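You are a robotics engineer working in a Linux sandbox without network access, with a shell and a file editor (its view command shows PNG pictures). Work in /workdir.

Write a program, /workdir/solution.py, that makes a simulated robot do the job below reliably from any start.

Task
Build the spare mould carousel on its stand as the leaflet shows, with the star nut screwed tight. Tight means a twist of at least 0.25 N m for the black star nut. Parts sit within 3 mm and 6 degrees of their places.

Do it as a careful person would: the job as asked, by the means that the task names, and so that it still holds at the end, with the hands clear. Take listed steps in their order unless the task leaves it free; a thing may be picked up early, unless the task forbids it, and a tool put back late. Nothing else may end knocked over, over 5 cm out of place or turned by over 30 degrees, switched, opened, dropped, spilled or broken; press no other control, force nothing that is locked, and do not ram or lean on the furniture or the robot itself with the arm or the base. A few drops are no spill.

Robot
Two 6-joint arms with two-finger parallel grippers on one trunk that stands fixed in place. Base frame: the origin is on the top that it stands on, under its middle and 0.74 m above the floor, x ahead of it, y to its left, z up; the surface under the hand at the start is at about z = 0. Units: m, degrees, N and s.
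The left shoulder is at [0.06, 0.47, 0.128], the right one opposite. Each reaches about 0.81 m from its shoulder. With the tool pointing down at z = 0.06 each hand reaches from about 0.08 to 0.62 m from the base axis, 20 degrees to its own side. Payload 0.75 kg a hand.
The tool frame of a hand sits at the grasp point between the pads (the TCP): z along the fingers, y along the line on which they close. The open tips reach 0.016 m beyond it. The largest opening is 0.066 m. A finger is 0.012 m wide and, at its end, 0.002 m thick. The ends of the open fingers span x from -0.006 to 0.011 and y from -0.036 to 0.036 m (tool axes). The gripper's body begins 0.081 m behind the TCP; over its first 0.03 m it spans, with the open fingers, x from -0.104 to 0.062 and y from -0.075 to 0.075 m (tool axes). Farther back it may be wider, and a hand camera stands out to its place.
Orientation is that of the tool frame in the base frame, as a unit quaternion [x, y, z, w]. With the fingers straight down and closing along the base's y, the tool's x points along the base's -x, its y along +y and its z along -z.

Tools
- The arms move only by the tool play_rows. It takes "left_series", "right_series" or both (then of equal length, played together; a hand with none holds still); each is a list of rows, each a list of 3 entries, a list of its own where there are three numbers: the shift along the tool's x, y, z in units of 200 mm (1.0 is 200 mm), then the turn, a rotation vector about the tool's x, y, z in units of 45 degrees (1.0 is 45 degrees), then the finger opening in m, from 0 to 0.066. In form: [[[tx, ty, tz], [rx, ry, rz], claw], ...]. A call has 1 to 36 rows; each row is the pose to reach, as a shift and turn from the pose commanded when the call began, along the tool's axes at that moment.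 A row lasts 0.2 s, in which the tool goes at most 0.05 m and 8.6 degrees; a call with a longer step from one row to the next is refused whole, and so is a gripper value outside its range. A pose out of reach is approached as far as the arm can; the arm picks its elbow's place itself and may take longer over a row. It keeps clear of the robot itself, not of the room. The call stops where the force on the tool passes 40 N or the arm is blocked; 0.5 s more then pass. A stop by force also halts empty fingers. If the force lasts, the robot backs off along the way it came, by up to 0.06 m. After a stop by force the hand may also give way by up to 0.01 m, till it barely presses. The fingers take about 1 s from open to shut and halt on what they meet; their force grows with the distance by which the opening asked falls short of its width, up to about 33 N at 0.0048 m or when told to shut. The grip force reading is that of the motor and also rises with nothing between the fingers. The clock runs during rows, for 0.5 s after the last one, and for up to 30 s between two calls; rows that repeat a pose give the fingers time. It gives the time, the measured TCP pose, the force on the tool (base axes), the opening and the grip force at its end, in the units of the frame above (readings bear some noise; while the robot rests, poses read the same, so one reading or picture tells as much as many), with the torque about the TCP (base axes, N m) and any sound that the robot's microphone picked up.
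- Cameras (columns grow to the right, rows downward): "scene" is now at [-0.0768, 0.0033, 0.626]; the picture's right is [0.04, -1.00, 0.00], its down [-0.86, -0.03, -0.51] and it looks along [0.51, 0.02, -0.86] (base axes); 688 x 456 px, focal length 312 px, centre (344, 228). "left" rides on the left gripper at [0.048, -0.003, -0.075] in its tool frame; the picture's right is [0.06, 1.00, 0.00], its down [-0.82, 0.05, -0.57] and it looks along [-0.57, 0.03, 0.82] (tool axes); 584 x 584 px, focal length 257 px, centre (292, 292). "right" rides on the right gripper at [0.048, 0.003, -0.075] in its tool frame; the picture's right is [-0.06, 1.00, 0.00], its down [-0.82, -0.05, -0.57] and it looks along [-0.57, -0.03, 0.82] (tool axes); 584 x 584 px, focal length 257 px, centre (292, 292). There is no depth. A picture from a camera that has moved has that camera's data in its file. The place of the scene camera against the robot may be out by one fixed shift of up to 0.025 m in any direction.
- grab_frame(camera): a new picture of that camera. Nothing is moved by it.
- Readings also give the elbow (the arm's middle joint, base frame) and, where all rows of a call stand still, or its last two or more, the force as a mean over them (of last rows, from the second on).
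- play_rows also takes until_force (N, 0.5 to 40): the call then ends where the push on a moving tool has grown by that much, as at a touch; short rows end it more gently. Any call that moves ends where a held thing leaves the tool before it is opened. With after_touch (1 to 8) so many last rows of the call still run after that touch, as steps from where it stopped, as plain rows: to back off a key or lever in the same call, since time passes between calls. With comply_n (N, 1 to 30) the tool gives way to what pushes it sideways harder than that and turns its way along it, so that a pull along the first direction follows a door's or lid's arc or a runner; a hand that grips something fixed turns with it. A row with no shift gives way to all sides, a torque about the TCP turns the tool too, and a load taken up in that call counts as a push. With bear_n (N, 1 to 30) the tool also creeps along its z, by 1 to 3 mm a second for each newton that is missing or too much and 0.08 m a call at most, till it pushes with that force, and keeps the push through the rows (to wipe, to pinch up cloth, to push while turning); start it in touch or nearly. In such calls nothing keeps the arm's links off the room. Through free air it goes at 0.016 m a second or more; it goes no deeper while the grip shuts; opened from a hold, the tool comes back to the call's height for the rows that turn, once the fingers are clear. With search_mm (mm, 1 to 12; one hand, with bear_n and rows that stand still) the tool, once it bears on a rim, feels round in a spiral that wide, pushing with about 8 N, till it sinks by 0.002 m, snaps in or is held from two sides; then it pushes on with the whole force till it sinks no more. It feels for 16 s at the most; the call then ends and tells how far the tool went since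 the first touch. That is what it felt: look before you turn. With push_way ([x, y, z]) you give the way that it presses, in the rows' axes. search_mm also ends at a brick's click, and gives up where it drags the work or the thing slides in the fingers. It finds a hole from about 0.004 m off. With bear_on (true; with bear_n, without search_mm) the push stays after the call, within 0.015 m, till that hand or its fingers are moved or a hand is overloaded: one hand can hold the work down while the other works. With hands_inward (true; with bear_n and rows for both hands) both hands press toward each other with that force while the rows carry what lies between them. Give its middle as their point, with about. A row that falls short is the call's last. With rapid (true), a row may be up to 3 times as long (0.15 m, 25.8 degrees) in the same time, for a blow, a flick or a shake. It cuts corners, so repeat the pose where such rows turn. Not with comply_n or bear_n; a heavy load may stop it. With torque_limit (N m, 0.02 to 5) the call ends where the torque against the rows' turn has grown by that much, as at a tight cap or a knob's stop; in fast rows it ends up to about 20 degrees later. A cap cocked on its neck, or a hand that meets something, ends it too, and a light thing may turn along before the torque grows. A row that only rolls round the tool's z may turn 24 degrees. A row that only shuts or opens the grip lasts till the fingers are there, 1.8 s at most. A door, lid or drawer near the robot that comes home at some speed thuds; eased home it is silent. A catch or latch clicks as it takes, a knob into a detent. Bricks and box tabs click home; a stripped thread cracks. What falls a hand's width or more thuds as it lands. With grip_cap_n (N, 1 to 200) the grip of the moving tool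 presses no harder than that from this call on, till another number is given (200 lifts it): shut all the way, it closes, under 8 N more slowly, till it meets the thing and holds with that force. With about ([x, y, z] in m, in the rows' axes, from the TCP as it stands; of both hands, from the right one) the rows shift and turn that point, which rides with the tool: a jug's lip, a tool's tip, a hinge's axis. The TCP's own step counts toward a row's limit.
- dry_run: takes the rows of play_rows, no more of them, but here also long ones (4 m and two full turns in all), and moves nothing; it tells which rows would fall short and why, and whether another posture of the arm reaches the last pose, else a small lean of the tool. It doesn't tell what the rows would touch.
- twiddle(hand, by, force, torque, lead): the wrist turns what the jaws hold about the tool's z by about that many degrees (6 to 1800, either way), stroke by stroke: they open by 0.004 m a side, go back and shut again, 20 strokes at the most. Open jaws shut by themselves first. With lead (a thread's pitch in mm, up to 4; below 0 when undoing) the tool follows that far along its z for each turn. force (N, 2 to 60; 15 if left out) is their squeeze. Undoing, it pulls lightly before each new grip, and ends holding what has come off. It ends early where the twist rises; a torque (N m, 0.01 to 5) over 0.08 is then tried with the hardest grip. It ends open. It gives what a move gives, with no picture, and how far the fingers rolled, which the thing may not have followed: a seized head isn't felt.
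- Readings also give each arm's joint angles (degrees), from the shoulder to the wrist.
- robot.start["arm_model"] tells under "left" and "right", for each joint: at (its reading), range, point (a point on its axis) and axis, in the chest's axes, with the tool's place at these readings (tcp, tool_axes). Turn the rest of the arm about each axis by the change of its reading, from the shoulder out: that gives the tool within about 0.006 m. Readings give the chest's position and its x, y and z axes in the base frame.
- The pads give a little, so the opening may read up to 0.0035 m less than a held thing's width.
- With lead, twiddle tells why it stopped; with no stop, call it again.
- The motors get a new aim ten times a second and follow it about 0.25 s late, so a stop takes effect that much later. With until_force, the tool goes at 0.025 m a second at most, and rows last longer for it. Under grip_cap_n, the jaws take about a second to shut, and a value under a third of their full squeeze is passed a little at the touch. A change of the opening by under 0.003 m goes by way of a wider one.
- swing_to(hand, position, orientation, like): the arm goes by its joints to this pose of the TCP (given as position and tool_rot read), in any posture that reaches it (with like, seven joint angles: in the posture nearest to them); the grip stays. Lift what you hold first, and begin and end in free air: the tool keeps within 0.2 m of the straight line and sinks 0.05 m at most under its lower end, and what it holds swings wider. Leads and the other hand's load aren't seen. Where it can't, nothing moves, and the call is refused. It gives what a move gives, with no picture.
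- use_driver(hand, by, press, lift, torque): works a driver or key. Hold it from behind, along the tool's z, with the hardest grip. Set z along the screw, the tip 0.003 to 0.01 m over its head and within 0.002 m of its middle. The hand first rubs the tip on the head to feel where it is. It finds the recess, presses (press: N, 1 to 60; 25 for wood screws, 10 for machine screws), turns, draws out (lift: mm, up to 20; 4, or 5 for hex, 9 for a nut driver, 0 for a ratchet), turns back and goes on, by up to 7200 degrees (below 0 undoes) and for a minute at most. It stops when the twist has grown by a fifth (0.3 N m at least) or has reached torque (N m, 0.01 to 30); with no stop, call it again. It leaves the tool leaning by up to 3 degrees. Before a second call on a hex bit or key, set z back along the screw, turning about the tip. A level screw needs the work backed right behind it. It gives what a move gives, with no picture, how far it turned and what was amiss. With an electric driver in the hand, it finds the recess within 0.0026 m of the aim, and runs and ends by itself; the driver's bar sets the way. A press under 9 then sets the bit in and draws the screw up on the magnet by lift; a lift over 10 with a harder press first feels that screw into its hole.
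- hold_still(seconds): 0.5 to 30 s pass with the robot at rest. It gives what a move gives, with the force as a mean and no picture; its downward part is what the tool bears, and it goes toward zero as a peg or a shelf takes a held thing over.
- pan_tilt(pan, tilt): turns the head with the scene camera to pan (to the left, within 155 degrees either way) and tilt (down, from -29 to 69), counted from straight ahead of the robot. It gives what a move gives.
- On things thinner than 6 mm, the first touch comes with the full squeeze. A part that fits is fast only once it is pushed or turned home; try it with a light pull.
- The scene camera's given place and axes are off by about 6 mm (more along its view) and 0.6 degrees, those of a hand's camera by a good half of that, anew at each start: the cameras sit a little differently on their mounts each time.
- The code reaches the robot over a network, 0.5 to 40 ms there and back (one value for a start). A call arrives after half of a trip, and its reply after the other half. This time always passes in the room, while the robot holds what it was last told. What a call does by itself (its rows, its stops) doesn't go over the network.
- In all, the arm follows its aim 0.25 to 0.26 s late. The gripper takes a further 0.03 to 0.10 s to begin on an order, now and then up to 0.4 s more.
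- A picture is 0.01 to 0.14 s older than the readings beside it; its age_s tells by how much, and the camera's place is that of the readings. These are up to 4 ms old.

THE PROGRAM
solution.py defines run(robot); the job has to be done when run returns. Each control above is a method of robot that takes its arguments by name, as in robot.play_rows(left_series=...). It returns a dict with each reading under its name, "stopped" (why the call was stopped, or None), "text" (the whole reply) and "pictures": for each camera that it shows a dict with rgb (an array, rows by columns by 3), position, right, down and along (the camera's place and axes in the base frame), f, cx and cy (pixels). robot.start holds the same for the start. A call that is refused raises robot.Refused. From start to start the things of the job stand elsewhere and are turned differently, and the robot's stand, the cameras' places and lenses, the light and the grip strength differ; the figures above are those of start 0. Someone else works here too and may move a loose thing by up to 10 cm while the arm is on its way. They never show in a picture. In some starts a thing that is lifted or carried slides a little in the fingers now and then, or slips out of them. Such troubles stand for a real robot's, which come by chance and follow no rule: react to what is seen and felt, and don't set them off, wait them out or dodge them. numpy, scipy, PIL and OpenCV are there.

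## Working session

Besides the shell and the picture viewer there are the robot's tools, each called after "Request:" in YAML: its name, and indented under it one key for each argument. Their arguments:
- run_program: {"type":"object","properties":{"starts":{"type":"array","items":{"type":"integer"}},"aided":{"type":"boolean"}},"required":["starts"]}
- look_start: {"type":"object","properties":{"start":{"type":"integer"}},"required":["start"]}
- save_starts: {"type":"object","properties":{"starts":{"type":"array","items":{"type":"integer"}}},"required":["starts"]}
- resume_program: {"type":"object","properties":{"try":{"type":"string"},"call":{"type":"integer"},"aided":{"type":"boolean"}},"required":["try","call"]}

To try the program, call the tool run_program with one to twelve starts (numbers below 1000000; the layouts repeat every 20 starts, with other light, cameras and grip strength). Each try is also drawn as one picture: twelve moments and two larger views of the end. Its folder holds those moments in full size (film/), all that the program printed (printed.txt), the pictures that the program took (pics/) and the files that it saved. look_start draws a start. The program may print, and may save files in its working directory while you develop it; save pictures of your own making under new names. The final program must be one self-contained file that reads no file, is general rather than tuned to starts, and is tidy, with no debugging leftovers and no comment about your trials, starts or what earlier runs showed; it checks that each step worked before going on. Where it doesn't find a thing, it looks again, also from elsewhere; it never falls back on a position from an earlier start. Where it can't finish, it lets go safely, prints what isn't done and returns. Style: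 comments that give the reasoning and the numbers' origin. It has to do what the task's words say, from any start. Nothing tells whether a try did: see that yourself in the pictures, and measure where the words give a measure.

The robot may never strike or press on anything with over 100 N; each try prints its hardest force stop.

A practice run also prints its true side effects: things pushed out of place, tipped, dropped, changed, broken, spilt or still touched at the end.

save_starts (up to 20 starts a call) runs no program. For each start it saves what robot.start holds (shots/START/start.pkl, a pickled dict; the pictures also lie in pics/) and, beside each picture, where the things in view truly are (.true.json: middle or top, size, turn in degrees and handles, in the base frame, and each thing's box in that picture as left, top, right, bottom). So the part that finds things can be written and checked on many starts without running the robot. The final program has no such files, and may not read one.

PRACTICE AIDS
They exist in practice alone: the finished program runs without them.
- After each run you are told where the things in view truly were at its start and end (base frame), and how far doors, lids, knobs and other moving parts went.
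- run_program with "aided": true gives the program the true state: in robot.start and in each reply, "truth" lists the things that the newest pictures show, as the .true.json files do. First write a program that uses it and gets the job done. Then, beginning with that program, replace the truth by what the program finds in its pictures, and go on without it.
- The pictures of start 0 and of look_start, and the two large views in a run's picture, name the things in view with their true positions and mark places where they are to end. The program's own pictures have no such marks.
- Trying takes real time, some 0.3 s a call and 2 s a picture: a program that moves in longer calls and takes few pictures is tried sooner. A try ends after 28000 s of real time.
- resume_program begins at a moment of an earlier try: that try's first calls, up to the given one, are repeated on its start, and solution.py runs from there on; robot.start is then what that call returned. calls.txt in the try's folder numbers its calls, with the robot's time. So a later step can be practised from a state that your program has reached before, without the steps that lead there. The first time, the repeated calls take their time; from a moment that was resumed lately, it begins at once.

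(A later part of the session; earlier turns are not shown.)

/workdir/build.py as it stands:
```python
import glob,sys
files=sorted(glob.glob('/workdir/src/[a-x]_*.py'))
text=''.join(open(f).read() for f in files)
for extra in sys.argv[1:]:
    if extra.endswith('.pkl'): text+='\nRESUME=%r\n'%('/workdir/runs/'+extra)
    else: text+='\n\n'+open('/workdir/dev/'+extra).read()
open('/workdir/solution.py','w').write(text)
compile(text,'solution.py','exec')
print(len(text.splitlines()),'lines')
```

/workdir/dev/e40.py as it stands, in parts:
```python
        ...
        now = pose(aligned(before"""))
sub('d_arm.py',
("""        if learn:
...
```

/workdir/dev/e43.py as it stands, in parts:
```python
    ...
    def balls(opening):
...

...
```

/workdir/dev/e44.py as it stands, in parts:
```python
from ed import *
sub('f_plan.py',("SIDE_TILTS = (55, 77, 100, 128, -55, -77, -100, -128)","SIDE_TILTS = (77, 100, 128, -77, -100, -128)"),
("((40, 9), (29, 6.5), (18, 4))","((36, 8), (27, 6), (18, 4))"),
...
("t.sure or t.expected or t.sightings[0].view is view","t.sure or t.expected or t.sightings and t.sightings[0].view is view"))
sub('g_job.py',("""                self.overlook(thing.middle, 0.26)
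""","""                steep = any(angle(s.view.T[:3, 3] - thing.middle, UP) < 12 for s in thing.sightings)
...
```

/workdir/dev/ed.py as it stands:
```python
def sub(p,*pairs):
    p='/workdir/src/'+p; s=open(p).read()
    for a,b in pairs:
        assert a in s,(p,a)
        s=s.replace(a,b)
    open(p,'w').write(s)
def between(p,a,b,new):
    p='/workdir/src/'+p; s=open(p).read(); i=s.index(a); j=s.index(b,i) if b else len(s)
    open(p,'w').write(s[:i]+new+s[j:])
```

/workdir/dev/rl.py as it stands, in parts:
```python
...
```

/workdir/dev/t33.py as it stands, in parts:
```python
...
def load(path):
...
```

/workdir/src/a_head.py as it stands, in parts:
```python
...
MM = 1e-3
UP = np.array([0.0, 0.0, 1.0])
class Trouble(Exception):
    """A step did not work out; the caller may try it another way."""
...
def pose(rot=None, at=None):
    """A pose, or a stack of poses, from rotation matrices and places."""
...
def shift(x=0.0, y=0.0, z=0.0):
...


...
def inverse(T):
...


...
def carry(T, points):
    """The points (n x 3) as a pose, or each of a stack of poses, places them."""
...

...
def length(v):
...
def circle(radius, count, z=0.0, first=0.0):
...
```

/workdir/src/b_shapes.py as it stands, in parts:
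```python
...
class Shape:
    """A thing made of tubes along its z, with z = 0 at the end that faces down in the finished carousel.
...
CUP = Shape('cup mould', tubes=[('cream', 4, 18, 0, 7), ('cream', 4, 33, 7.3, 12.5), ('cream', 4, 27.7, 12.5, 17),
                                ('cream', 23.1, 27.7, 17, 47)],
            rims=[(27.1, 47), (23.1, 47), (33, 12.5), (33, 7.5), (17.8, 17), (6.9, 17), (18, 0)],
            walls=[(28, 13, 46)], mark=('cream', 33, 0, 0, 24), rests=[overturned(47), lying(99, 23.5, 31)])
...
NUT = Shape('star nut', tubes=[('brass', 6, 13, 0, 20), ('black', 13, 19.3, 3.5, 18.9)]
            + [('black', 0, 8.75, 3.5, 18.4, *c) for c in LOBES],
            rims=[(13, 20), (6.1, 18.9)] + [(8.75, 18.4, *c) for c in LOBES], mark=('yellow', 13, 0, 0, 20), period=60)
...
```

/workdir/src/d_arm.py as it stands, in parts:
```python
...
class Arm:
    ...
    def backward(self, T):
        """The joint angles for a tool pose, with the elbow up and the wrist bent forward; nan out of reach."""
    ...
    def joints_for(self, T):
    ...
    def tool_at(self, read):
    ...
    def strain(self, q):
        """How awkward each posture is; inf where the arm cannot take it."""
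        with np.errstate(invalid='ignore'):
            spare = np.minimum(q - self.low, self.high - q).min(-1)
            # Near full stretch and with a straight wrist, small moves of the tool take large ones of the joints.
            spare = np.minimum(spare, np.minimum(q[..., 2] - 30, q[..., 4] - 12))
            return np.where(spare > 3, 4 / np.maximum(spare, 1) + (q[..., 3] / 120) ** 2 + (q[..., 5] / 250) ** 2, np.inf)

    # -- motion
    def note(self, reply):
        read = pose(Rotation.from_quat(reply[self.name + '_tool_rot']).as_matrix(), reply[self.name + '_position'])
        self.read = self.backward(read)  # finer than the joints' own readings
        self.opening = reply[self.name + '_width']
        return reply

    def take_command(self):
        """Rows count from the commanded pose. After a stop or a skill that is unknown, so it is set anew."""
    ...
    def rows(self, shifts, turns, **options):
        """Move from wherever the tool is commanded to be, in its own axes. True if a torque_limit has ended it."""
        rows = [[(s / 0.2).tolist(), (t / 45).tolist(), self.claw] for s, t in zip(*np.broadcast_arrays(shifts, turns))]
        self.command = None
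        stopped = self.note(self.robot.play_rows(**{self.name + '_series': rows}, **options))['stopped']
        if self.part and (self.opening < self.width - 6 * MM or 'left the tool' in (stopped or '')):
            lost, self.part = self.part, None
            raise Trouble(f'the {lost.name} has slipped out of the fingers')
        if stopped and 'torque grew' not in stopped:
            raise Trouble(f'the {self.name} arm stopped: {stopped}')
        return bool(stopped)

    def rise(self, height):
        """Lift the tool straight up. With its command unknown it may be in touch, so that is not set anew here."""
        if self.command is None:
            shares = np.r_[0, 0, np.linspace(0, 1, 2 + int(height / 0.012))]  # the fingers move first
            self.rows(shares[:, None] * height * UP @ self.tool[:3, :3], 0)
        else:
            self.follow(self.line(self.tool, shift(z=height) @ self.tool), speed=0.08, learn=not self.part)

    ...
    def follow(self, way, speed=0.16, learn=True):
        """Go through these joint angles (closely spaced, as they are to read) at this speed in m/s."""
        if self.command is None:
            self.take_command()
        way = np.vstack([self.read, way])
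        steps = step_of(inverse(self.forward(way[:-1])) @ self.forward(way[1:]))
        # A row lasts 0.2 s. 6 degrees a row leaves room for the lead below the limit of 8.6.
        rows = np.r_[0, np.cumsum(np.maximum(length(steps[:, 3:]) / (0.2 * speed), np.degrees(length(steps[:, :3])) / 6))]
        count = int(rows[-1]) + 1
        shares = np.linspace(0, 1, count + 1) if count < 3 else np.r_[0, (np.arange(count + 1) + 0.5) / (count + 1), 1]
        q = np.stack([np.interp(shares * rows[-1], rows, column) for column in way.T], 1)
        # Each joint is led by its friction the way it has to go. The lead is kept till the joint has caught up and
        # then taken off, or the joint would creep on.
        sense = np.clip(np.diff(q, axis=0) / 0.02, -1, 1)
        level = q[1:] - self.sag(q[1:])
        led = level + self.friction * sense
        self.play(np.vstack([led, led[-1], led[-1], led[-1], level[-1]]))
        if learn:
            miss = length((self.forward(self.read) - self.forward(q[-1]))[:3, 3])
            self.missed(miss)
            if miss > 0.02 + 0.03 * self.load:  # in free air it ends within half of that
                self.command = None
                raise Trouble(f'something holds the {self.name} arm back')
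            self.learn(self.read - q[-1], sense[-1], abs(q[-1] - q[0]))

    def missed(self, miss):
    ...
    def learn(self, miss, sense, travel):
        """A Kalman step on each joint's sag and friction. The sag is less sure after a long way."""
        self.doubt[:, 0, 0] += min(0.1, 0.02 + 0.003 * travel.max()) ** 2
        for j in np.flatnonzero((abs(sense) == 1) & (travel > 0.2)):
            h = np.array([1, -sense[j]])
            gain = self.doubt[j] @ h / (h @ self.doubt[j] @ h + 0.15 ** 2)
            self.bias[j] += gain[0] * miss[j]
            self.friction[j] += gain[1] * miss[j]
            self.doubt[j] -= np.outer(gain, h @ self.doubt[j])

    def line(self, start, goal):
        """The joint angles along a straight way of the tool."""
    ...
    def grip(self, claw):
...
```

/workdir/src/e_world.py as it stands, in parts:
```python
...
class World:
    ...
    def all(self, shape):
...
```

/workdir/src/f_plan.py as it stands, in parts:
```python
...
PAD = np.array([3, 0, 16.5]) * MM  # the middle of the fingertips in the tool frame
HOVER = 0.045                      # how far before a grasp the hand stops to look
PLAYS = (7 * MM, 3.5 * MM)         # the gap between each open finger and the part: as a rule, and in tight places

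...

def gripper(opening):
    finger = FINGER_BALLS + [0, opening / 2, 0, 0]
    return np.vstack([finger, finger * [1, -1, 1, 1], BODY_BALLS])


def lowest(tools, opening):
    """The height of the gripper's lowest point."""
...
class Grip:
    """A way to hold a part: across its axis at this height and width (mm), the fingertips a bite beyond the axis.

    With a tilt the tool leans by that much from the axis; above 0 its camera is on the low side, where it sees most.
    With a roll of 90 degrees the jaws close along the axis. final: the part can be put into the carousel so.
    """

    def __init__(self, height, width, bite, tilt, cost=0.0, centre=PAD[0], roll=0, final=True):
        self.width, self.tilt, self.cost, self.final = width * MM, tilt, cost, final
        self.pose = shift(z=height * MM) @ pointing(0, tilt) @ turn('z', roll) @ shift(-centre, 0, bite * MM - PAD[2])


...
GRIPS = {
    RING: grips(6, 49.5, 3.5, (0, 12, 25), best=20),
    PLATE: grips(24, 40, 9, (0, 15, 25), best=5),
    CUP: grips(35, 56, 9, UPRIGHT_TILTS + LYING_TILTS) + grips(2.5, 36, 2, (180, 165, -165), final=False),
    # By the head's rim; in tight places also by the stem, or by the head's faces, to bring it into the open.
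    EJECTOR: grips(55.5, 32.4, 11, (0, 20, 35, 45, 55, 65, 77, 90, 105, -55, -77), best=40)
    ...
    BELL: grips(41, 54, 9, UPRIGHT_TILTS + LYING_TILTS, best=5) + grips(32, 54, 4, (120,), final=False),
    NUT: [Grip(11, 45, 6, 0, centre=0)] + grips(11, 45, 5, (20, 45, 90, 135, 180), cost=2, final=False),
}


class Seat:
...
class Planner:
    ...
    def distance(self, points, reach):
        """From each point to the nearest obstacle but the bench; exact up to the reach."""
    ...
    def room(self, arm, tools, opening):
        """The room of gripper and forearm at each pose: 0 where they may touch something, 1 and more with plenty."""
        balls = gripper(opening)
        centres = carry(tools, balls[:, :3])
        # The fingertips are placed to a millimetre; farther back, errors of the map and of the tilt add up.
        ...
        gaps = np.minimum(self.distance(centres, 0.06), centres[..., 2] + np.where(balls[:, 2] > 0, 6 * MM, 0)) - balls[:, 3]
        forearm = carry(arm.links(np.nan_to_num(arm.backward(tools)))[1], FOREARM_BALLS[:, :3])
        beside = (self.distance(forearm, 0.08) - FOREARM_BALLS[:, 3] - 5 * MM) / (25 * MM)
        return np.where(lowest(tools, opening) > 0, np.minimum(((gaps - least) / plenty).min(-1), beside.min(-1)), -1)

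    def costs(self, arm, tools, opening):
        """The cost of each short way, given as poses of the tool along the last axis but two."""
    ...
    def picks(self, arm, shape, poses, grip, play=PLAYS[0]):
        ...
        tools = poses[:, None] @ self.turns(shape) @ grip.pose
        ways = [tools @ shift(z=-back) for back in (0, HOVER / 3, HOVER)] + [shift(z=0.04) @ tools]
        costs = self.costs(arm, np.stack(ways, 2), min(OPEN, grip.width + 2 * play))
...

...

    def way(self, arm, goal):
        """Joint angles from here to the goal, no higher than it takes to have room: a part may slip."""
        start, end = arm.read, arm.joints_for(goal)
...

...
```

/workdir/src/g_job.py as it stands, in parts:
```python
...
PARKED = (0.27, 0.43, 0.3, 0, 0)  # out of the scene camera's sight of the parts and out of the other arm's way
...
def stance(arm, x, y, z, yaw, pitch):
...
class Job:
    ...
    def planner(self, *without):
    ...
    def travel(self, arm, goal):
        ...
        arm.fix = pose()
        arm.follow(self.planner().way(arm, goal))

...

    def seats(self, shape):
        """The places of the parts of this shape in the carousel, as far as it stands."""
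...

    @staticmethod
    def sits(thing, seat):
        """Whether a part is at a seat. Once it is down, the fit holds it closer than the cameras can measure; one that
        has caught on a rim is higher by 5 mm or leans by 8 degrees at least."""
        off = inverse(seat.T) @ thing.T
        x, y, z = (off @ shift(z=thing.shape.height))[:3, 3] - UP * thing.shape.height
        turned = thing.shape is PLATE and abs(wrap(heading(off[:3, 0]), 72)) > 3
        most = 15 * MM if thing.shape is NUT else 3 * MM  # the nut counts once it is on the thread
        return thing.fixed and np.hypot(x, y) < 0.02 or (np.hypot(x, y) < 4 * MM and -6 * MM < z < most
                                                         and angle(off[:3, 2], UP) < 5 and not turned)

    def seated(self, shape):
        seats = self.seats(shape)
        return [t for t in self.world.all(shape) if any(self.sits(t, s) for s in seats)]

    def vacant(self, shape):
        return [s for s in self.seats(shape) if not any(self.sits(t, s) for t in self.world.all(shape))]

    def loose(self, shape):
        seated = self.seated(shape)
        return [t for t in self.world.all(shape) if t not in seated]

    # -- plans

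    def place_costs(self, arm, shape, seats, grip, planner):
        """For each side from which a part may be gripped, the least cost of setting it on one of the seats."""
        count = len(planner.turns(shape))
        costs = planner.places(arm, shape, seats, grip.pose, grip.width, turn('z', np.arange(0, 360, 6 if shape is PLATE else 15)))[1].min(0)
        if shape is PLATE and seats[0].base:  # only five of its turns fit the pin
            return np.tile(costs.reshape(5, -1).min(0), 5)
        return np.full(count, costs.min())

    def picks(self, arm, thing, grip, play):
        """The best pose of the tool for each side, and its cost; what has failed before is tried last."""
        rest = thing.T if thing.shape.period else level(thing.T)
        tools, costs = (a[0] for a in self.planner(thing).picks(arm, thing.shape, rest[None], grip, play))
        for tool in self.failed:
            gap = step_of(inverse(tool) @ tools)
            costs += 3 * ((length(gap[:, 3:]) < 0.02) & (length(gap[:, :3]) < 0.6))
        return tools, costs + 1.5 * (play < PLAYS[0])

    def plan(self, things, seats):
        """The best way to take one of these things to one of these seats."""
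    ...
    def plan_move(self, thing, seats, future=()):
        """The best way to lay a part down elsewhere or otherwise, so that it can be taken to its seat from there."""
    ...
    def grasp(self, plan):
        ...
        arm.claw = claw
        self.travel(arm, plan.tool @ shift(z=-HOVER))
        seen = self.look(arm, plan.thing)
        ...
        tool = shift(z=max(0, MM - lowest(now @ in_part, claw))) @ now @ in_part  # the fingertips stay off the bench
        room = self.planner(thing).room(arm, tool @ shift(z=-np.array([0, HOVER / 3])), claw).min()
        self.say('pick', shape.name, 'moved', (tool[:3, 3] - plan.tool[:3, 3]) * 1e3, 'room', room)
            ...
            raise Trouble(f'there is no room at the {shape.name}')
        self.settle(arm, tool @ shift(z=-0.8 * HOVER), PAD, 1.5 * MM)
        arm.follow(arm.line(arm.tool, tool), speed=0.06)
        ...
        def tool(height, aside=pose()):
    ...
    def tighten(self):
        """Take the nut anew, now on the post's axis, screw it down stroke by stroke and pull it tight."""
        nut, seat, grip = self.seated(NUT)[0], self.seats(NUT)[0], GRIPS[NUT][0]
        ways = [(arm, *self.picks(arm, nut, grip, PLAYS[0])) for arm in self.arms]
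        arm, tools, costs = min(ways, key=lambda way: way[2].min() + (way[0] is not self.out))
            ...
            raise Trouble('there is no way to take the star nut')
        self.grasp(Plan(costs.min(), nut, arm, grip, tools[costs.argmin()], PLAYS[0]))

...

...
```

```bash
cd /workdir/dev && python3 - <<'E'
from ed import *
sub('d_arm.py',
("""            # Near full stretch and with a straight wrist, small moves of the tool take large ones of the joints.
            spare = np.minimum(spare, np.minimum(q[..., 2] - 30, q[..., 4] - 12))
            return np.where(spare > 3, 4 / np.maximum(spare, 1) + (q[..., 3] / 120) ** 2 + (q[..., 5] / 250) ** 2, np.inf)
""","""            # Near full stretch (11 degrees) and with a straight wrist, small moves of the tool take large ones of the joints.
            spare = np.minimum(spare, np.minimum(q[..., 2] - 19, q[..., 4] - 12))
            cost = 4 / np.maximum(spare, 1) + (np.maximum(50 - q[..., 2], 0) / 18) ** 2
            return np.where(spare > 3, cost + (q[..., 3] / 120) ** 2 + (q[..., 5] / 250) ** 2, np.inf)
"""),
("""        self.read = self.backward(read)  # finer than the joints' own readings
""","""        fine, coarse = self.backward(read), np.delete(reply[self.name + '_joint angles'], 2)
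        self.read = fine if abs(fine - coarse).max() < 1 else coarse  # the pose tells more, but not at full stretch
"""),
("""        stopped = self.note(self.robot.play_rows(**{self.name + '_series': rows}, **options))['stopped']
""","""        reply = self.note(self.robot.play_rows(**{self.name + '_series': rows}, **options))
        stopped = reply['stopped'] or 'out of reach' * ('out of reach' in reply['text'])
"""),
("""        \"\"\"Lift the tool straight up. With its command unknown it may be in touch, so that is not set anew here.\"\"\"
""","""        \"\"\"Lift the tool straight up, as far as it reaches. With its command unknown it may be in touch, so that is
        not set anew here.\"\"\"
        heights = np.linspace(0, height, 16)
        height = (heights * np.isfinite(self.strain(self.joints_for(shift(z=heights) @ self.tool)))).max()
"""),
("""        if self.command is None:
            self.take_command()
        way = np.vstack([self.read, way])
""","""        if not np.isfinite(way).all():
            raise Trouble(f'the {self.name} arm does not reach that far')
        if self.command is None:
            self.take_command()
        way = np.vstack([self.read, way])
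"""),
("""            self.learn(self.read - q[-1], sense[-1], abs(q[-1] - q[0]))
""","""            self.learn(np.clip(self.read - q[-1], -0.8, 0.8), sense[-1], abs(q[-1] - q[0]))
"""),
("""            self.doubt[j] -= np.outer(gain, h @ self.doubt[j])
""","""            self.doubt[j] -= np.outer(gain, h @ self.doubt[j])
        self.bias, self.friction = np.clip(self.bias, -1, 1), np.clip(self.friction, 0, 1)  # more comes from a touch
"""))
sub('f_plan.py',
("""

def gripper(opening):""","""# The zone round its own foot that an arm's controller keeps the gripper out of, as dry_run shows it.
FOOT = Shape('foot', tubes=[('', 0, 57, 0, 140), ('', 0, 113, 0, 86)], rims=[], mark=('', 0, 0, 0, 0))


def gripper(opening):"""),
("""    With a roll of 90 degrees the jaws close along the axis. final: the part can be put into the carousel so.
""","""    With a roll of 90 degrees the jaws close along the axis. final: the part can be put into the carousel so.
    hover: how far before the grasp the hand stops to look
"""),
("""centre=PAD[0], roll=0, final=True):
        self.width, self.tilt, self.cost, self.final = width * MM, tilt, cost, final
""","""centre=PAD[0], roll=0, final=True, hover=0.045):
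        self.width, self.tilt, self.cost, self.final, self.hover = width * MM, tilt, cost, final, hover
"""),
("""HOVER = 0.045                      # how far before a grasp the hand stops to look
""",""),
("""cost=2, final=False),
}
""","""cost=2, final=False),
}
SCREWING = Grip(11, 45, 6, 0, centre=0, hover=0.028)  # high on the post, the arm is near the end of its reach
"""),
("""        forearm = carry(arm.links""","""        own = (FOOT.distance(centres - arm.shoulder * [1, 1, 0]) - balls[:, 3] - 6 * MM) / (15 * MM)
        forearm = carry(arm.links"""),
("""        return np.where(lowest(tools, opening) > 0, np.minimum(((gaps - least) / plenty).min(-1), beside.min(-1)), -1)
""","""        room = np.concatenate([(gaps - least) / plenty, own, beside], -1).min(-1)
        return np.where(lowest(tools, opening) > 0, room, -1)
"""),
("""for back in (0, HOVER / 3, HOVER)] + [shift(z=0.04) @ tools]""","""for back in (0, grip.hover / 3, grip.hover)] + [shift(z=0.9 * grip.hover) @ tools]"""))
between('f_plan.py',"    def way(self, arm, goal):",None,'''    @staticmethod
    def column(arm, q):
        """Postures from this one straight up, 25 mm apart. Where the arm does not reach, they draw in to the shoulder."""
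        T, postures = arm.tool_at(q), [q]
        inward = np.array([0, 0.05, 0.1, 0.2, 0.3])[:, None] * (arm.shoulder - T[:3, 3]) * [1, 1, 0]
        for height in np.arange(0.025, 0.38 - T[2, 3], 0.025):
            up = arm.joints_for(pose(at=inward + height * UP) @ T)
            up = up[(arm.strain(up) < 4) & (abs(up - postures[-1]).max(1) < 35)]
            postures.append(up[0] if len(up) else postures[-1] - [0, 2.7, 0, 0, 0, 0])  # leaning back always lifts
        return np.array(postures)

    def way(self, arm, goal, least=0.0):
        """Joint angles from here to the goal, no higher than it takes to have room: a part may slip."""
        end = arm.joints_for(goal)
        if not np.isfinite(end).all():
            raise Trouble(f'the {arm.name} arm does not reach that far')
        columns = [self.column(arm, q) for q in (arm.read, end)]
        ways = []
        for spared in range(max(map(len, columns)) - 1, -1, -1):
            up, down = (c[:max(1, len(c) - spared)] for c in columns)
            corners = np.vstack([up, down[::-1]])
            q = np.vstack([np.linspace(a, b, 2 + int(abs(b - a).max() / 2.5))[1:] for a, b in zip(corners, corners[1:])])
            tools = arm.tool_at(q)
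            room = self.room(arm, tools, arm.opening)
            if arm.part:
                hull = carry(tools @ arm.in_hand, arm.part.hull)
                gaps = np.minimum(self.distance(hull, 0.03), hull[..., 2]).min(1)
                room = np.minimum(room, gaps / np.where(gaps > 0, 0.02, 0.005))
            # Near its ends a way cannot have more room than they have.
            tips = tools[:, :3, 3]
            wanted = np.minimum(1, np.minimum(*(room[k] - 0.15 + length(tips - tips[k]) / 0.12 for k in (0, -1))))
            if not ((room < least) & (room < wanted)).any():
                ways.append((np.maximum(wanted - room, 0).max(), q))
                if ways[-1][0] == 0:
                    break
        if not ways:
            raise Trouble('there is no free way')
        return min(ways, key=lambda way: way[0])[1]
''')
sub('g_job.py',
("""        arm.follow(self.planner().way(arm, goal))""","""        # When nothing else has worked for some steps, the margins round the gripper are used up.
        arm.follow(self.planner().way(arm, goal, -0.1 * np.clip(self.idle - 3, 0, 3)))"""),
("plan.tool @ shift(z=-HOVER))","plan.tool @ shift(z=-grip.hover))"),
("np.array([0, HOVER / 3])","np.array([0, grip.hover / 3])"),
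("-0.8 * HOVER","-0.8 * grip.hover"),
("tool @ shift(z=-HOVER))","tool @ shift(z=-grip.hover))"),
("""        nut, seat, grip = self.seated(NUT)[0], self.seats(NUT)[0], GRIPS[NUT][0]
        ways = [(arm, *self.picks(arm, nut, grip, PLAYS[0])) for arm in self.arms]""","""        nut, seat = self.seated(NUT)[0], self.seats(NUT)[0]
        ways = [(arm, *self.picks(arm, nut, SCREWING, PLAYS[0])) for arm in self.arms]"""),
("nut, arm, grip, tools[costs.argmin()], PLAYS[0]))","nut, arm, SCREWING, tools[costs.argmin()], PLAYS[0]))"),
)
E
grep -n HOVER ../src/*.py; cat > t49.py <<'E'
from t33 import *
import time
np.set_printoptions(precision=2,suppress=True)
for p in ['019_start98/s178.pkl','019_start95/s355.pkl','018_start86/s081.pkl']:
    job=load(p); arm=job.out; print(p,arm.part and arm.part.name)
    aim=job.aim(arm,job.vacant(arm.part)); goals=[stance(arm,*PARKED)]+([shift(z=aim[0].entry)@aim[0].T@aim[1]@inverse(arm.in_hand)] if aim else [])
    for g in goals:
        for least in(0,-.3):
            t=time.time()
            try: q=job.planner().way(arm,g,least); print('  ok',least,len(q),arm.tool_at(q)[:,2,3].max(),job.planner().room(arm,arm.tool_at(q),arm.opening).min(),time.time()-t); break
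            except Trouble as e: print('  ',e)
for p,sh in [('019_start98/s158.pkl',CUP),('019_start95/s206.pkl',CUP),('019_start97/s170.pkl',CUP)]:
    job=load(p); job.failed=[]
    for t in job.loose(sh):
        q=job.plan([t],job.vacant(sh)); m=job.plan_move(t,job.vacant(sh))
        for z in(q,m):
            if z.thing:
                print(p,t.middle,'%.1f'%z.cost,z.arm.name,z.grip.tilt,z.arm.backward(z.tool),end=' ')
                job.out=z.arm; z.arm.opening=.066; z.arm.read=z.arm.joints_for(stance(z.arm,*PARKED))
                try: print(len(job.planner().way(z.arm,z.tool@shift(z=-.045))))
                except Trouble as e: print(e)
for p in ['019_start95/s447.pkl']:
    job=load(p); nut=job.seated(NUT)[0]; print(nut.T[:3,3]*1e3)
    for arm in job.arms:
        tools,c=job.picks(arm,nut,SCREWING,PLAYS[0]); print(c,arm.backward(tools[c.argmin()]@shift(z=-.028)))
E
python3 t49.py
```

```text
019_start98/s178.pkl cup mould
  ok 0 69 0.3000000000398667 0.08211423206536256 0.6050713062286377
  ok 0 70 0.25626615748547776 0.08211423206536256 0.7199063301086426
019_start95/s355.pkl ejector
   there is no free way
  ok -0.3 29 0.29999999999849447 -0.14124716324180117 0.3561129570007324
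   there is no free way
   there is no free way
018_start86/s081.pkl index plate
   there is no free way
   there is no free way
   there is no free way
   there is no free way
019_start98/s158.pkl [ 0.2  -0.46  0.02] 3.7 right -15 [  7.05 -16.28 147.71  -1.9   63.51  -5.35] 23
019_start98/s158.pkl [ 0.2  -0.46  0.02] 3.0 right -15 [  7.05 -16.28 147.71  -1.9   63.51  -5.35] 23
019_start95/s206.pkl [ 0.21 -0.48  0.02] 5.4 right 15 [  1.21 -17.07 148.02  -3.65  63.75 169.37] 82
019_start95/s206.pkl [ 0.21 -0.48  0.02] 5.3 right 15 [  1.21 -17.07 148.02  -3.65  63.75 169.37] 82
019_start97/s170.pkl [ 0.46 -0.12  0.02] 2.1 right -15 [  47.07   35.35   74.84  -14.84   63.5  -111.63] 82
019_start97/s170.pkl [ 0.46 -0.12  0.02] 1.4 right 30 [ 52.51  38.02  73.78 -32.42  67.71  95.35] 45
019_start97/s170.pkl [ 0.2  -0.4   0.02] 1.6 right -15 [ 25.17 -13.09 144.71  -0.65  63.37  -1.85] 21
019_start97/s170.pkl [ 0.2  -0.4   0.02] 1.2 right -15 [ 25.17 -13.09 144.71  -0.65  63.37  -1.85] 21
[318.91  -0.49 131.32]
[1.35 0.96 0.82 0.79 0.88 1.09] [ 61.19  40.95  36.51  -0.08 102.05  16.24]
[1.09 1.29 1.64 1.18 1.03 1.  ] [ 61.34  42.05  34.5   -0.47 103.65 -13.84]
```

```bash
cd /workdir/dev && python3 - <<'E'
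from ed import *
between('f_plan.py',"    @staticmethod\n    def column(arm, q):","    def way(self",'''    def room_at(self, arm, q):
        """The room in each posture, for the hand as it is now and for what it holds."""
        tools = arm.tool_at(q)
        room = self.room(arm, tools, arm.opening)
        if arm.part:
            hull = carry(tools @ arm.in_hand, arm.part.hull)
            room = np.minimum(room, np.minimum(self.distance(hull, 0.03), hull[..., 2]).min(1) / 0.02)
        return room

    def column(self, arm, q):
        """Postures from this one upwards, 25 mm apart. They veer off what is near, and in where the reach ends."""
        postures, asides = [q], np.vstack([circle(0, 1), circle(0.01, 8), circle(0.025, 8)])
        for _ in np.arange(arm.tool_at(q)[2, 3] + 0.025, 0.38, 0.025):
            up = arm.joints_for(pose(at=asides + 0.025 * UP) @ arm.tool_at(postures[-1]))
            costs = np.where(abs(up - postures[-1]).max(1) < 25, arm.strain(up) / 2 + 20 * length(asides), np.inf)
            costs -= 2 * np.minimum(self.room_at(arm, np.nan_to_num(up)), 1)
            # Leaning back always lifts.
            postures.append(up[costs.argmin()] if np.isfinite(costs.min()) else postures[-1] - [0, 2.7, 0, 0, 0, 0])
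        return np.array(postures)

''')
between('f_plan.py',"            tools = arm.tool_at(q)\n            room = self.room(arm, tools, arm.opening)\n            if arm.part:\n                hull = carry(tools @ arm.in_hand, arm.part.hull)\n                gaps","            wanted =","""            room, tips = self.room_at(arm, q), arm.tool_at(q)[:, :3, 3]
            # Near its ends a way cannot have more room than they have.
""")
E
python3 t49.py | head -12
```

```text
019_start98/s178.pkl cup mould
  ok 0 66 0.3000000000398667 0.3545824578224976 0.5823185443878174
  ok 0 66 0.22458947454064776 0.3545824578224976 0.8547377586364746
019_start95/s355.pkl ejector
  ok 0 32 0.29999999999849447 0.6404016850480728 0.5594034194946289
  ok 0 49 0.25731773998273727 0.6404016850480728 0.6311190128326416
018_start86/s081.pkl index plate
  ok 0 97 0.3749999992052332 0.34975149514436915 1.1387109756469727
  ok 0 63 0.22021734932686285 0.34975149514436915 0.9684710502624512
019_start98/s158.pkl [ 0.2  -0.46  0.02] 3.7 right -15 [  7.05 -16.28 147.71  -1.9   63.51  -5.35] 23
019_start98/s158.pkl [ 0.2  -0.46  0.02] 3.0 right -15 [  7.05 -16.28 147.71  -1.9   63.51  -5.35] 23
019_start95/s206.pkl [ 0.21 -0.48  0.02] 5.4 right 15 [  1.21 -17.07 148.02  -3.65  63.75 169.37] 83
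```

```bash
cd /workdir/dev && python3 - <<'E'
from ed import *
sub('d_arm.py',("6 degrees a row leaves room","5.5 degrees a row leaves room"),("np.degrees(length(steps[:, :3])) / 6))]","np.degrees(length(steps[:, :3])) / 5.5))]"))
E
cd /workdir && python3 build.py dbg.py
```

```text
2116 lines
```

Request:
run_program:
  starts: [115,118,104,85,89,90]
  aided: true

```text
start 115: the program ran to its end; ended at 838 s after 310 calls; force stops 0; side effects: none; picture: runs/021_start115/film.png
truly, at the start (base frame, m): brass thrust ring middle [0.445, 0.138, 0.005], turned -137.0 degrees; index plate middle [0.233, 0.183, 0.019], turned 108.0 degrees; nylon cup mould middle [0.208, -0.477, 0.024], turned 153.0 degrees; brass ejector middle [0.121, -0.33, 0.011], turned 134.0 degrees; nylon cup mould middle [0.032, -0.2, 0.024], turned 7.0 degrees; brass ejector middle [0.243, -0.028, 0.016], turned 172.0 degrees; nylon cup mould middle [0.357, -0.151, 0.024], turned 91.0 degrees; brass ejector middle [0.487, -0.277, 0.011], turned 158.0 degrees; nylon cup mould middle [0.617, -0.303, 0.024], turned 23.0 degrees; brass ejector middle [0.444, -0.079, 0.011], turned -14.0 degrees; nylon cup mould middle [0.162, -0.058, 0.024], turned 44.0 degrees; brass ejector middle [0.348, -0.434, 0.011], turned 92.0 degrees; blue clamp bell middle [0.39, -0.268, 0.025], turned 105.0 degrees; black star nut middle [0.446, 0.297, 0.01], turned 15.0 degrees; guide pillar middle [0.42, 0.455, 0.066], turned -90.0 degrees; guide pillar middle [0.42, 0.405, 0.066], turned -90.0 degrees
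truly, at the end (base frame, m): index plate middle [0.32, 0.0, 0.079], turned 126.0 degrees; nylon cup mould middle [0.341, 0.062, 0.084], turned 58.0 degrees; brass ejector middle [0.341, 0.062, 0.057], turned 134.0 degrees; nylon cup mould middle [0.267, -0.038, 0.084], turned -93.0 degrees; brass ejector middle [0.386, 0.0, 0.057], turned -110.0 degrees; nylon cup mould middle [0.341, -0.062, 0.084], turned 100.0 degrees; brass ejector middle [0.266, -0.038, 0.057], turned -109.0 degrees; nylon cup mould middle [0.386, 0.0, 0.084], turned 21.0 degrees; brass ejector middle [0.34, -0.062, 0.057], turned -148.0 degrees; nylon cup mould middle [0.268, 0.04, 0.084], turned 51.0 degrees; brass ejector middle [0.267, 0.04, 0.057], turned 125.0 degrees; blue clamp bell middle [0.39, -0.268, 0.025], turned 105.0 degrees; black star nut middle [0.446, 0.297, 0.01], turned 15.0 degrees; guide pillar middle [0.42, 0.455, 0.066], turned -90.0 degrees; guide pillar middle [0.42, 0.405, 0.066], turned -90.0 degrees; blue die spring middle [0.337, 0.49, 0.025], turned -90.0 degrees
Trying again: there is no way to take the ejector.
Trying again: there is no way to take the ejector.
Trying again: there is no way to take the ejector.
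Trying again: there is no way to take the ejector.
Trying again: there is no way to take the ejector.
Trying again: there is no way to take the ejector.
Trying again: there is no way to take the ejector.
Trying again: there is no way to take the ejector.
Trying again: there is no way to take the ejector.
Trying again: there is no way to take the ejector.
Trying again: there is no way to take the ejector.
Trying again: there is no way to take the ejector.
Trying again: there is no way to take the ejector.
Not done: 1 x ejector not set; 1 x clamp bell not set; 1 x star nut not set; the star nut is not tight.

start 118: the program ran to its end; ended at 1004 s after 407 calls; force stops 0; side effects: none; picture: runs/021_start118/film.png
truly, at the start (base frame, m): brass thrust ring middle [0.457, 0.323, 0.005], turned -101.0 degrees; index plate middle [0.244, 0.158, 0.019], turned 26.0 degrees; nylon cup mould middle [0.245, -0.175, 0.024], turned -90.0 degrees; brass ejector middle [0.298, -0.251, 0.011], turned 73.0 degrees; nylon cup mould middle [0.134, -0.092, 0.024], turned 115.0 degrees; brass ejector middle [0.032, -0.226, 0.011], turned -102.0 degrees; nylon cup mould middle [0.208, -0.458, 0.024], turned 92.0 degrees; brass ejector middle [0.324, -0.438, 0.011], turned -159.0 degrees; nylon cup mould middle [0.344, -0.146, 0.024], turned 50.0 degrees; brass ejector middle [0.118, -0.347, 0.011], turned -127.0 degrees; nylon cup mould middle [0.438, 0.012, 0.024], turned -168.0 degrees; brass ejector middle [0.469, -0.432, 0.011], turned -146.0 degrees; blue clamp bell middle [0.617, -0.316, 0.025], turned 137.0 degrees; black star nut middle [0.422, 0.186, 0.01], turned -174.0 degrees; guide pillar middle [0.42, 0.455, 0.066], turned -90.0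 degrees; guide pillar middle [0.42, 0.405, 0.066], turned -90.0 degrees
truly, at the end (base frame, m): index plate middle [0.32, 0.0, 0.078], turned 54.0 degrees; nylon cup mould middle [0.267, -0.038, 0.084], turned -104.0 degrees; brass ejector middle [0.341, 0.063, 0.057], turned -171.0 degrees; nylon cup mould middle [0.267, 0.04, 0.083], turned 135.0 degrees; brass ejector middle [0.386, 0.0, 0.057], turned -159.0 degrees; nylon cup mould middle [0.386, 0.0, 0.084], turned -108.0 degrees; brass ejector middle [0.267, -0.039, 0.057], turned -100.0 degrees; nylon cup mould middle [0.34, -0.062, 0.084], turned 58.0 degrees; brass ejector middle [0.267, 0.039, 0.057], turned 128.0 degrees; nylon cup mould middle [0.341, 0.063, 0.084], turned 134.0 degrees; brass ejector middle [0.34, -0.062, 0.057], turned -119.0 degrees; blue clamp bell middle [0.32, 0.0, 0.098], turned 156.0 degrees; black star nut middle [0.32, 0.0, 0.133], turned 26.0 degrees; guide pillar middle [0.42, 0.405, 0.066], turned -90.0 degrees; guide pillar middle [0.42, 0.455, 0.066], turned -90.0 degrees; blue die spring middle [0.337, 0.49, 0.025], turned -90.0 degrees
The carousel is built and its nut is tight.

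start 104: the program ran to its end; ended at 1089 s after 424 calls; force stops 0; side effects: none; picture: runs/021_start104/film.png
truly, at the start (base frame, m): brass thrust ring middle [0.476, 0.356, 0.005], turned -160.0 degrees; index plate middle [0.2, 0.185, 0.019], turned -137.0 degrees; nylon cup mould middle [0.436, 0.104, 0.024], turned 124.0 degrees; brass ejector middle [0.123, -0.292, 0.011], turned -51.0 degrees; nylon cup mould middle [0.439, -0.285, 0.024], turned -34.0 degrees; brass ejector middle [0.556, -0.428, 0.011], turned 38.0 degrees; nylon cup mould middle [0.614, -0.333, 0.024], turned 91.0 degrees; brass ejector middle [0.353, -0.144, 0.011], turned -161.0 degrees; nylon cup mould middle [0.336, -0.239, 0.024], turned -73.0 degrees; brass ejector middle [0.222, -0.171, 0.011], turned 118.0 degrees; nylon cup mould middle [0.445, -0.041, 0.024], turned -102.0 degrees; brass ejector middle [0.181, -0.42, 0.011], turned -2.0 degrees; blue clamp bell middle [0.239, -0.068, 0.025], turned 143.0 degrees; black star nut middle [0.492, 0.223, 0.01], turned -102.0 degrees; curling punch leaflet middle [0.404, -0.7, 0.133], turned -90.0 degrees; carousel leaflet middle [0.61, -0.057, 0.133], turned -91.0 degrees
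truly, at the end (base frame, m): index plate middle [0.32, 0.0, 0.078], turned -162.0 degrees; nylon cup mould middle [0.341, 0.064, 0.084], turned 150.0 degrees; brass ejector middle [0.386, 0.001, 0.057], turned -180.0 degrees; nylon cup mould middle [0.34, -0.062, 0.084], turned -16.0 degrees; brass ejector middle [0.267, -0.037, 0.057], turned -150.0 degrees; nylon cup mould middle [0.266, 0.039, 0.083], turned 60.0 degrees; brass ejector middle [0.341, 0.064, 0.057], turned 146.0 degrees; nylon cup mould middle [0.267, -0.038, 0.083], turned -73.0 degrees; brass ejector middle [0.341, -0.062, 0.057], turned -158.0 degrees; nylon cup mould middle [0.386, 0.0, 0.084], turned -112.0 degrees; brass ejector middle [0.266, 0.039, 0.057], turned -170.0 degrees; blue clamp bell middle [0.32, 0.0, 0.098], turned 148.0 degrees; black star nut middle [0.32, 0.0, 0.133], turned -72.0 degrees; guide pillar middle [0.42, 0.405, 0.066], turned -90.0 degrees; guide pillar middle [0.42, 0.455, 0.066], turned -90.0 degrees; blue die spring middle [0.337, 0.49, 0.025], turned -90.0 degrees
Trying again: the cup mould is not where it was.
The carousel is built and its nut is tight.

start 85: the program ran to its end; ended at 1569 s after 535 calls; force stops 0; side effects: none; picture: runs/021_start85/film.png
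truly, at the start (base frame, m): brass thrust ring middle [0.527, 0.271, 0.005], turned -85.0 degrees; index plate middle [0.305, 0.289, 0.019], turned -74.0 degrees; nylon cup mould middle [0.226, -0.093, 0.024], turned -133.0 degrees; brass ejector middle [0.188, 0.003, 0.011], turned -107.0 degrees; nylon cup mould middle [0.211, -0.393, 0.024], turned 32.0 degrees; brass ejector middle [0.535, -0.369, 0.011], turned 92.0 degrees; nylon cup mould middle [0.253, -0.211, 0.024], turned -19.0 degrees; brass ejector middle [0.121, -0.193, 0.011], turned -41.0 degrees; nylon cup mould middle [0.181, 0.104, 0.024], turned -160.0 degrees; brass ejector middle [0.414, -0.032, 0.011], turned -130.0 degrees; nylon cup mould middle [0.413, 0.095, 0.024], turned -39.0 degrees; brass ejector middle [0.396, -0.385, 0.011], turned -152.0 degrees; blue clamp bell middle [0.396, -0.204, 0.025], turned -93.0 degrees; black star nut middle [0.484, 0.452, 0.01], turned -101.0 degrees; carousel leaflet middle [0.6, 0.017, 0.133], turned -91.0 degrees; guide pillar middle [0.42, 0.455, 0.066], turned -90.0 degrees
truly, at the end (base frame, m): index plate middle [0.32, 0.05, 0.078], turned -90.0 degrees; nylon cup mould middle [0.386, 0.05, 0.084], turned -107.0 degrees; brass ejector middle [0.341, 0.113, 0.057], turned -76.0 degrees; nylon cup mould middle [0.341, -0.012, 0.083], turned -24.0 degrees; brass ejector middle [0.267, 0.089, 0.057], turned 94.0 degrees; nylon cup mould middle [0.267, 0.011, 0.083], turned -11.0 degrees; brass ejector middle [0.387, 0.05, 0.057], turned -147.0 degrees; nylon cup mould middle [0.267, 0.088, 0.084], turned -155.0 degrees; brass ejector middle [0.267, 0.01, 0.057], turned 126.0 degrees; nylon cup mould middle [0.34, 0.112, 0.084], turned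 56.0 degrees; brass ejector middle [0.341, -0.013, 0.057], turned -129.0 degrees; blue clamp bell middle [0.32, 0.05, 0.098], turned -126.0 degrees; black star nut middle [0.32, 0.05, 0.133], turned -71.0 degrees; guide pillar middle [0.42, 0.455, 0.066], turned -90.0 degrees; guide pillar middle [0.42, 0.505, 0.066], turned -90.0 degrees; brass guide bush middle [0.337, 0.47, 0.013], turned -90.0 degrees
Trying again: the cup mould has slipped out of the fingers.
Trying again: the thrust ring is not where it was.
Trying again: the cup mould has slipped out of the fingers.
The carousel is built and its nut is tight.

start 89: the program ran to its end; ended at 1130 s after 442 calls; force stops 0; side effects: none; picture: runs/021_start89/film.png
truly, at the start (base frame, m): brass thrust ring middle [0.504, 0.388, 0.005], turned -83.0 degrees; index plate middle [0.229, 0.253, 0.019], turned 125.0 degrees; nylon cup mould middle [0.124, -0.345, 0.024], turned 180.0 degrees; brass ejector middle [0.605, -0.316, 0.011], turned 168.0 degrees; nylon cup mould middle [0.345, -0.382, 0.024], turned 16.0 degrees; brass ejector middle [0.243, -0.183, 0.011], turned 84.0 degrees; nylon cup mould middle [0.253, -0.065, 0.024], turned 124.0 degrees; brass ejector middle [0.096, -0.27, 0.011], turned 95.0 degrees; nylon cup mould middle [0.115, -0.053, 0.024], turned 96.0 degrees; brass ejector middle [0.567, -0.214, 0.011], turned 83.0 degrees; nylon cup mould middle [0.337, -0.169, 0.024], turned 176.0 degrees; brass ejector middle [0.481, -0.353, 0.011], turned 7.0 degrees; blue clamp bell middle [0.406, -0.054, 0.025], turned 110.0 degrees; black star nut middle [0.427, 0.062, 0.01], turned 101.0 degrees; curling punch leaflet middle [0.404, -0.65, 0.133], turned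 -90.0 degrees; carousel leaflet middle [0.603, 0.036, 0.133], turned -91.0 degrees
truly, at the end (base frame, m): index plate middle [0.32, 0.05, 0.078], turned 125.0 degrees; nylon cup mould middle [0.386, 0.049, 0.084], turned -179.0 degrees; brass ejector middle [0.266, 0.012, 0.057], turned -104.0 degrees; nylon cup mould middle [0.267, 0.089, 0.083], turned 111.0 degrees; brass ejector middle [0.341, 0.112, 0.057], turned 161.0 degrees; nylon cup mould middle [0.339, -0.013, 0.084], turned 154.0 degrees; brass ejector middle [0.267, 0.09, 0.057], turned 146.0 degrees; nylon cup mould middle [0.341, 0.112, 0.084], turned 146.0 degrees; brass ejector middle [0.386, 0.049, 0.057], turned -165.0 degrees; nylon cup mould middle [0.266, 0.012, 0.083], turned 170.0 degrees; brass ejector middle [0.339, -0.013, 0.057], turned -119.0 degrees; blue clamp bell middle [0.32, 0.05, 0.098], turned -171.0 degrees; black star nut middle [0.32, 0.05, 0.133], turned -126.0 degrees; guide pillar middle [0.42, 0.455, 0.066], turned -90.0 degrees; guide pillar middle [0.42, 0.505, 0.066], turned -90.0 degrees; brass guide bush middle [0.337, 0.47, 0.013], turned -90.0 degrees
The carousel is built and its nut is tight.

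start 90: the program ran to its end; ended at 988 s after 380 calls; force stops 0; side effects: none; picture: runs/021_start90/film.png
truly, at the start (base frame, m): brass thrust ring middle [0.554, 0.446, 0.005], turned -35.0 degrees; index plate middle [0.235, 0.2, 0.019], turned -130.0 degrees; nylon cup mould middle [0.279, -0.13, 0.024], turned -91.0 degrees; brass ejector middle [0.233, -0.398, 0.011], turned -121.0 degrees; nylon cup mould middle [0.272, -0.031, 0.024], turned 121.0 degrees; brass ejector middle [0.289, -0.233, 0.011], turned -171.0 degrees; nylon cup mould middle [0.123, -0.158, 0.024], turned -51.0 degrees; brass ejector middle [0.427, -0.098, 0.011], turned -60.0 degrees; nylon cup mould middle [0.165, -0.007, 0.024], turned 91.0 degrees; brass ejector middle [0.403, -0.372, 0.011], turned 69.0 degrees; nylon cup mould middle [0.442, 0.022, 0.024], turned 161.0 degrees; brass ejector middle [0.486, -0.346, 0.011], turned 44.0 degrees; blue clamp bell middle [0.414, -0.2, 0.025], turned -177.0 degrees; black star nut middle [0.433, 0.282, 0.01], turned 95.0 degrees; guide pillar middle [0.42, 0.455, 0.066], turned -90.0 degrees; guide pillar middle [0.42, 0.505, 0.066], turned -90.0 degrees
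truly, at the end (base frame, m): index plate middle [0.32, 0.05, 0.078], turned -162.0 degrees; nylon cup mould middle [0.341, 0.113, 0.084], turned -147.0 degrees; brass ejector middle [0.34, -0.012, 0.057], turned -179.0 degrees; nylon cup mould middle [0.267, 0.011, 0.083], turned 108.0 degrees; brass ejector middle [0.387, 0.051, 0.057], turned -154.0 degrees; nylon cup mould middle [0.386, 0.05, 0.084], turned -77.0 degrees; brass ejector middle [0.341, 0.113, 0.057], turned 127.0 degrees; nylon cup mould middle [0.267, 0.089, 0.084], turned 102.0 degrees; brass ejector middle [0.267, 0.011, 0.057], turned 101.0 degrees; nylon cup mould middle [0.34, -0.012, 0.084], turned 169.0 degrees; brass ejector middle [0.266, 0.089, 0.057], turned 80.0 degrees; blue clamp bell middle [0.32, 0.05, 0.098], turned 169.0 degrees; black star nut middle [0.32, 0.05, 0.133], turned -127.0 degrees; guide pillar middle [0.42, 0.455, 0.066], turned -90.0 degrees; guide pillar middle [0.42, 0.505, 0.066], turned -90.0 degrees; brass guide bush middle [0.337, 0.47, 0.013], turned -90.0 degrees
Trying again: there is no room at the ejector.
The carousel is built and its nut is tight.
```

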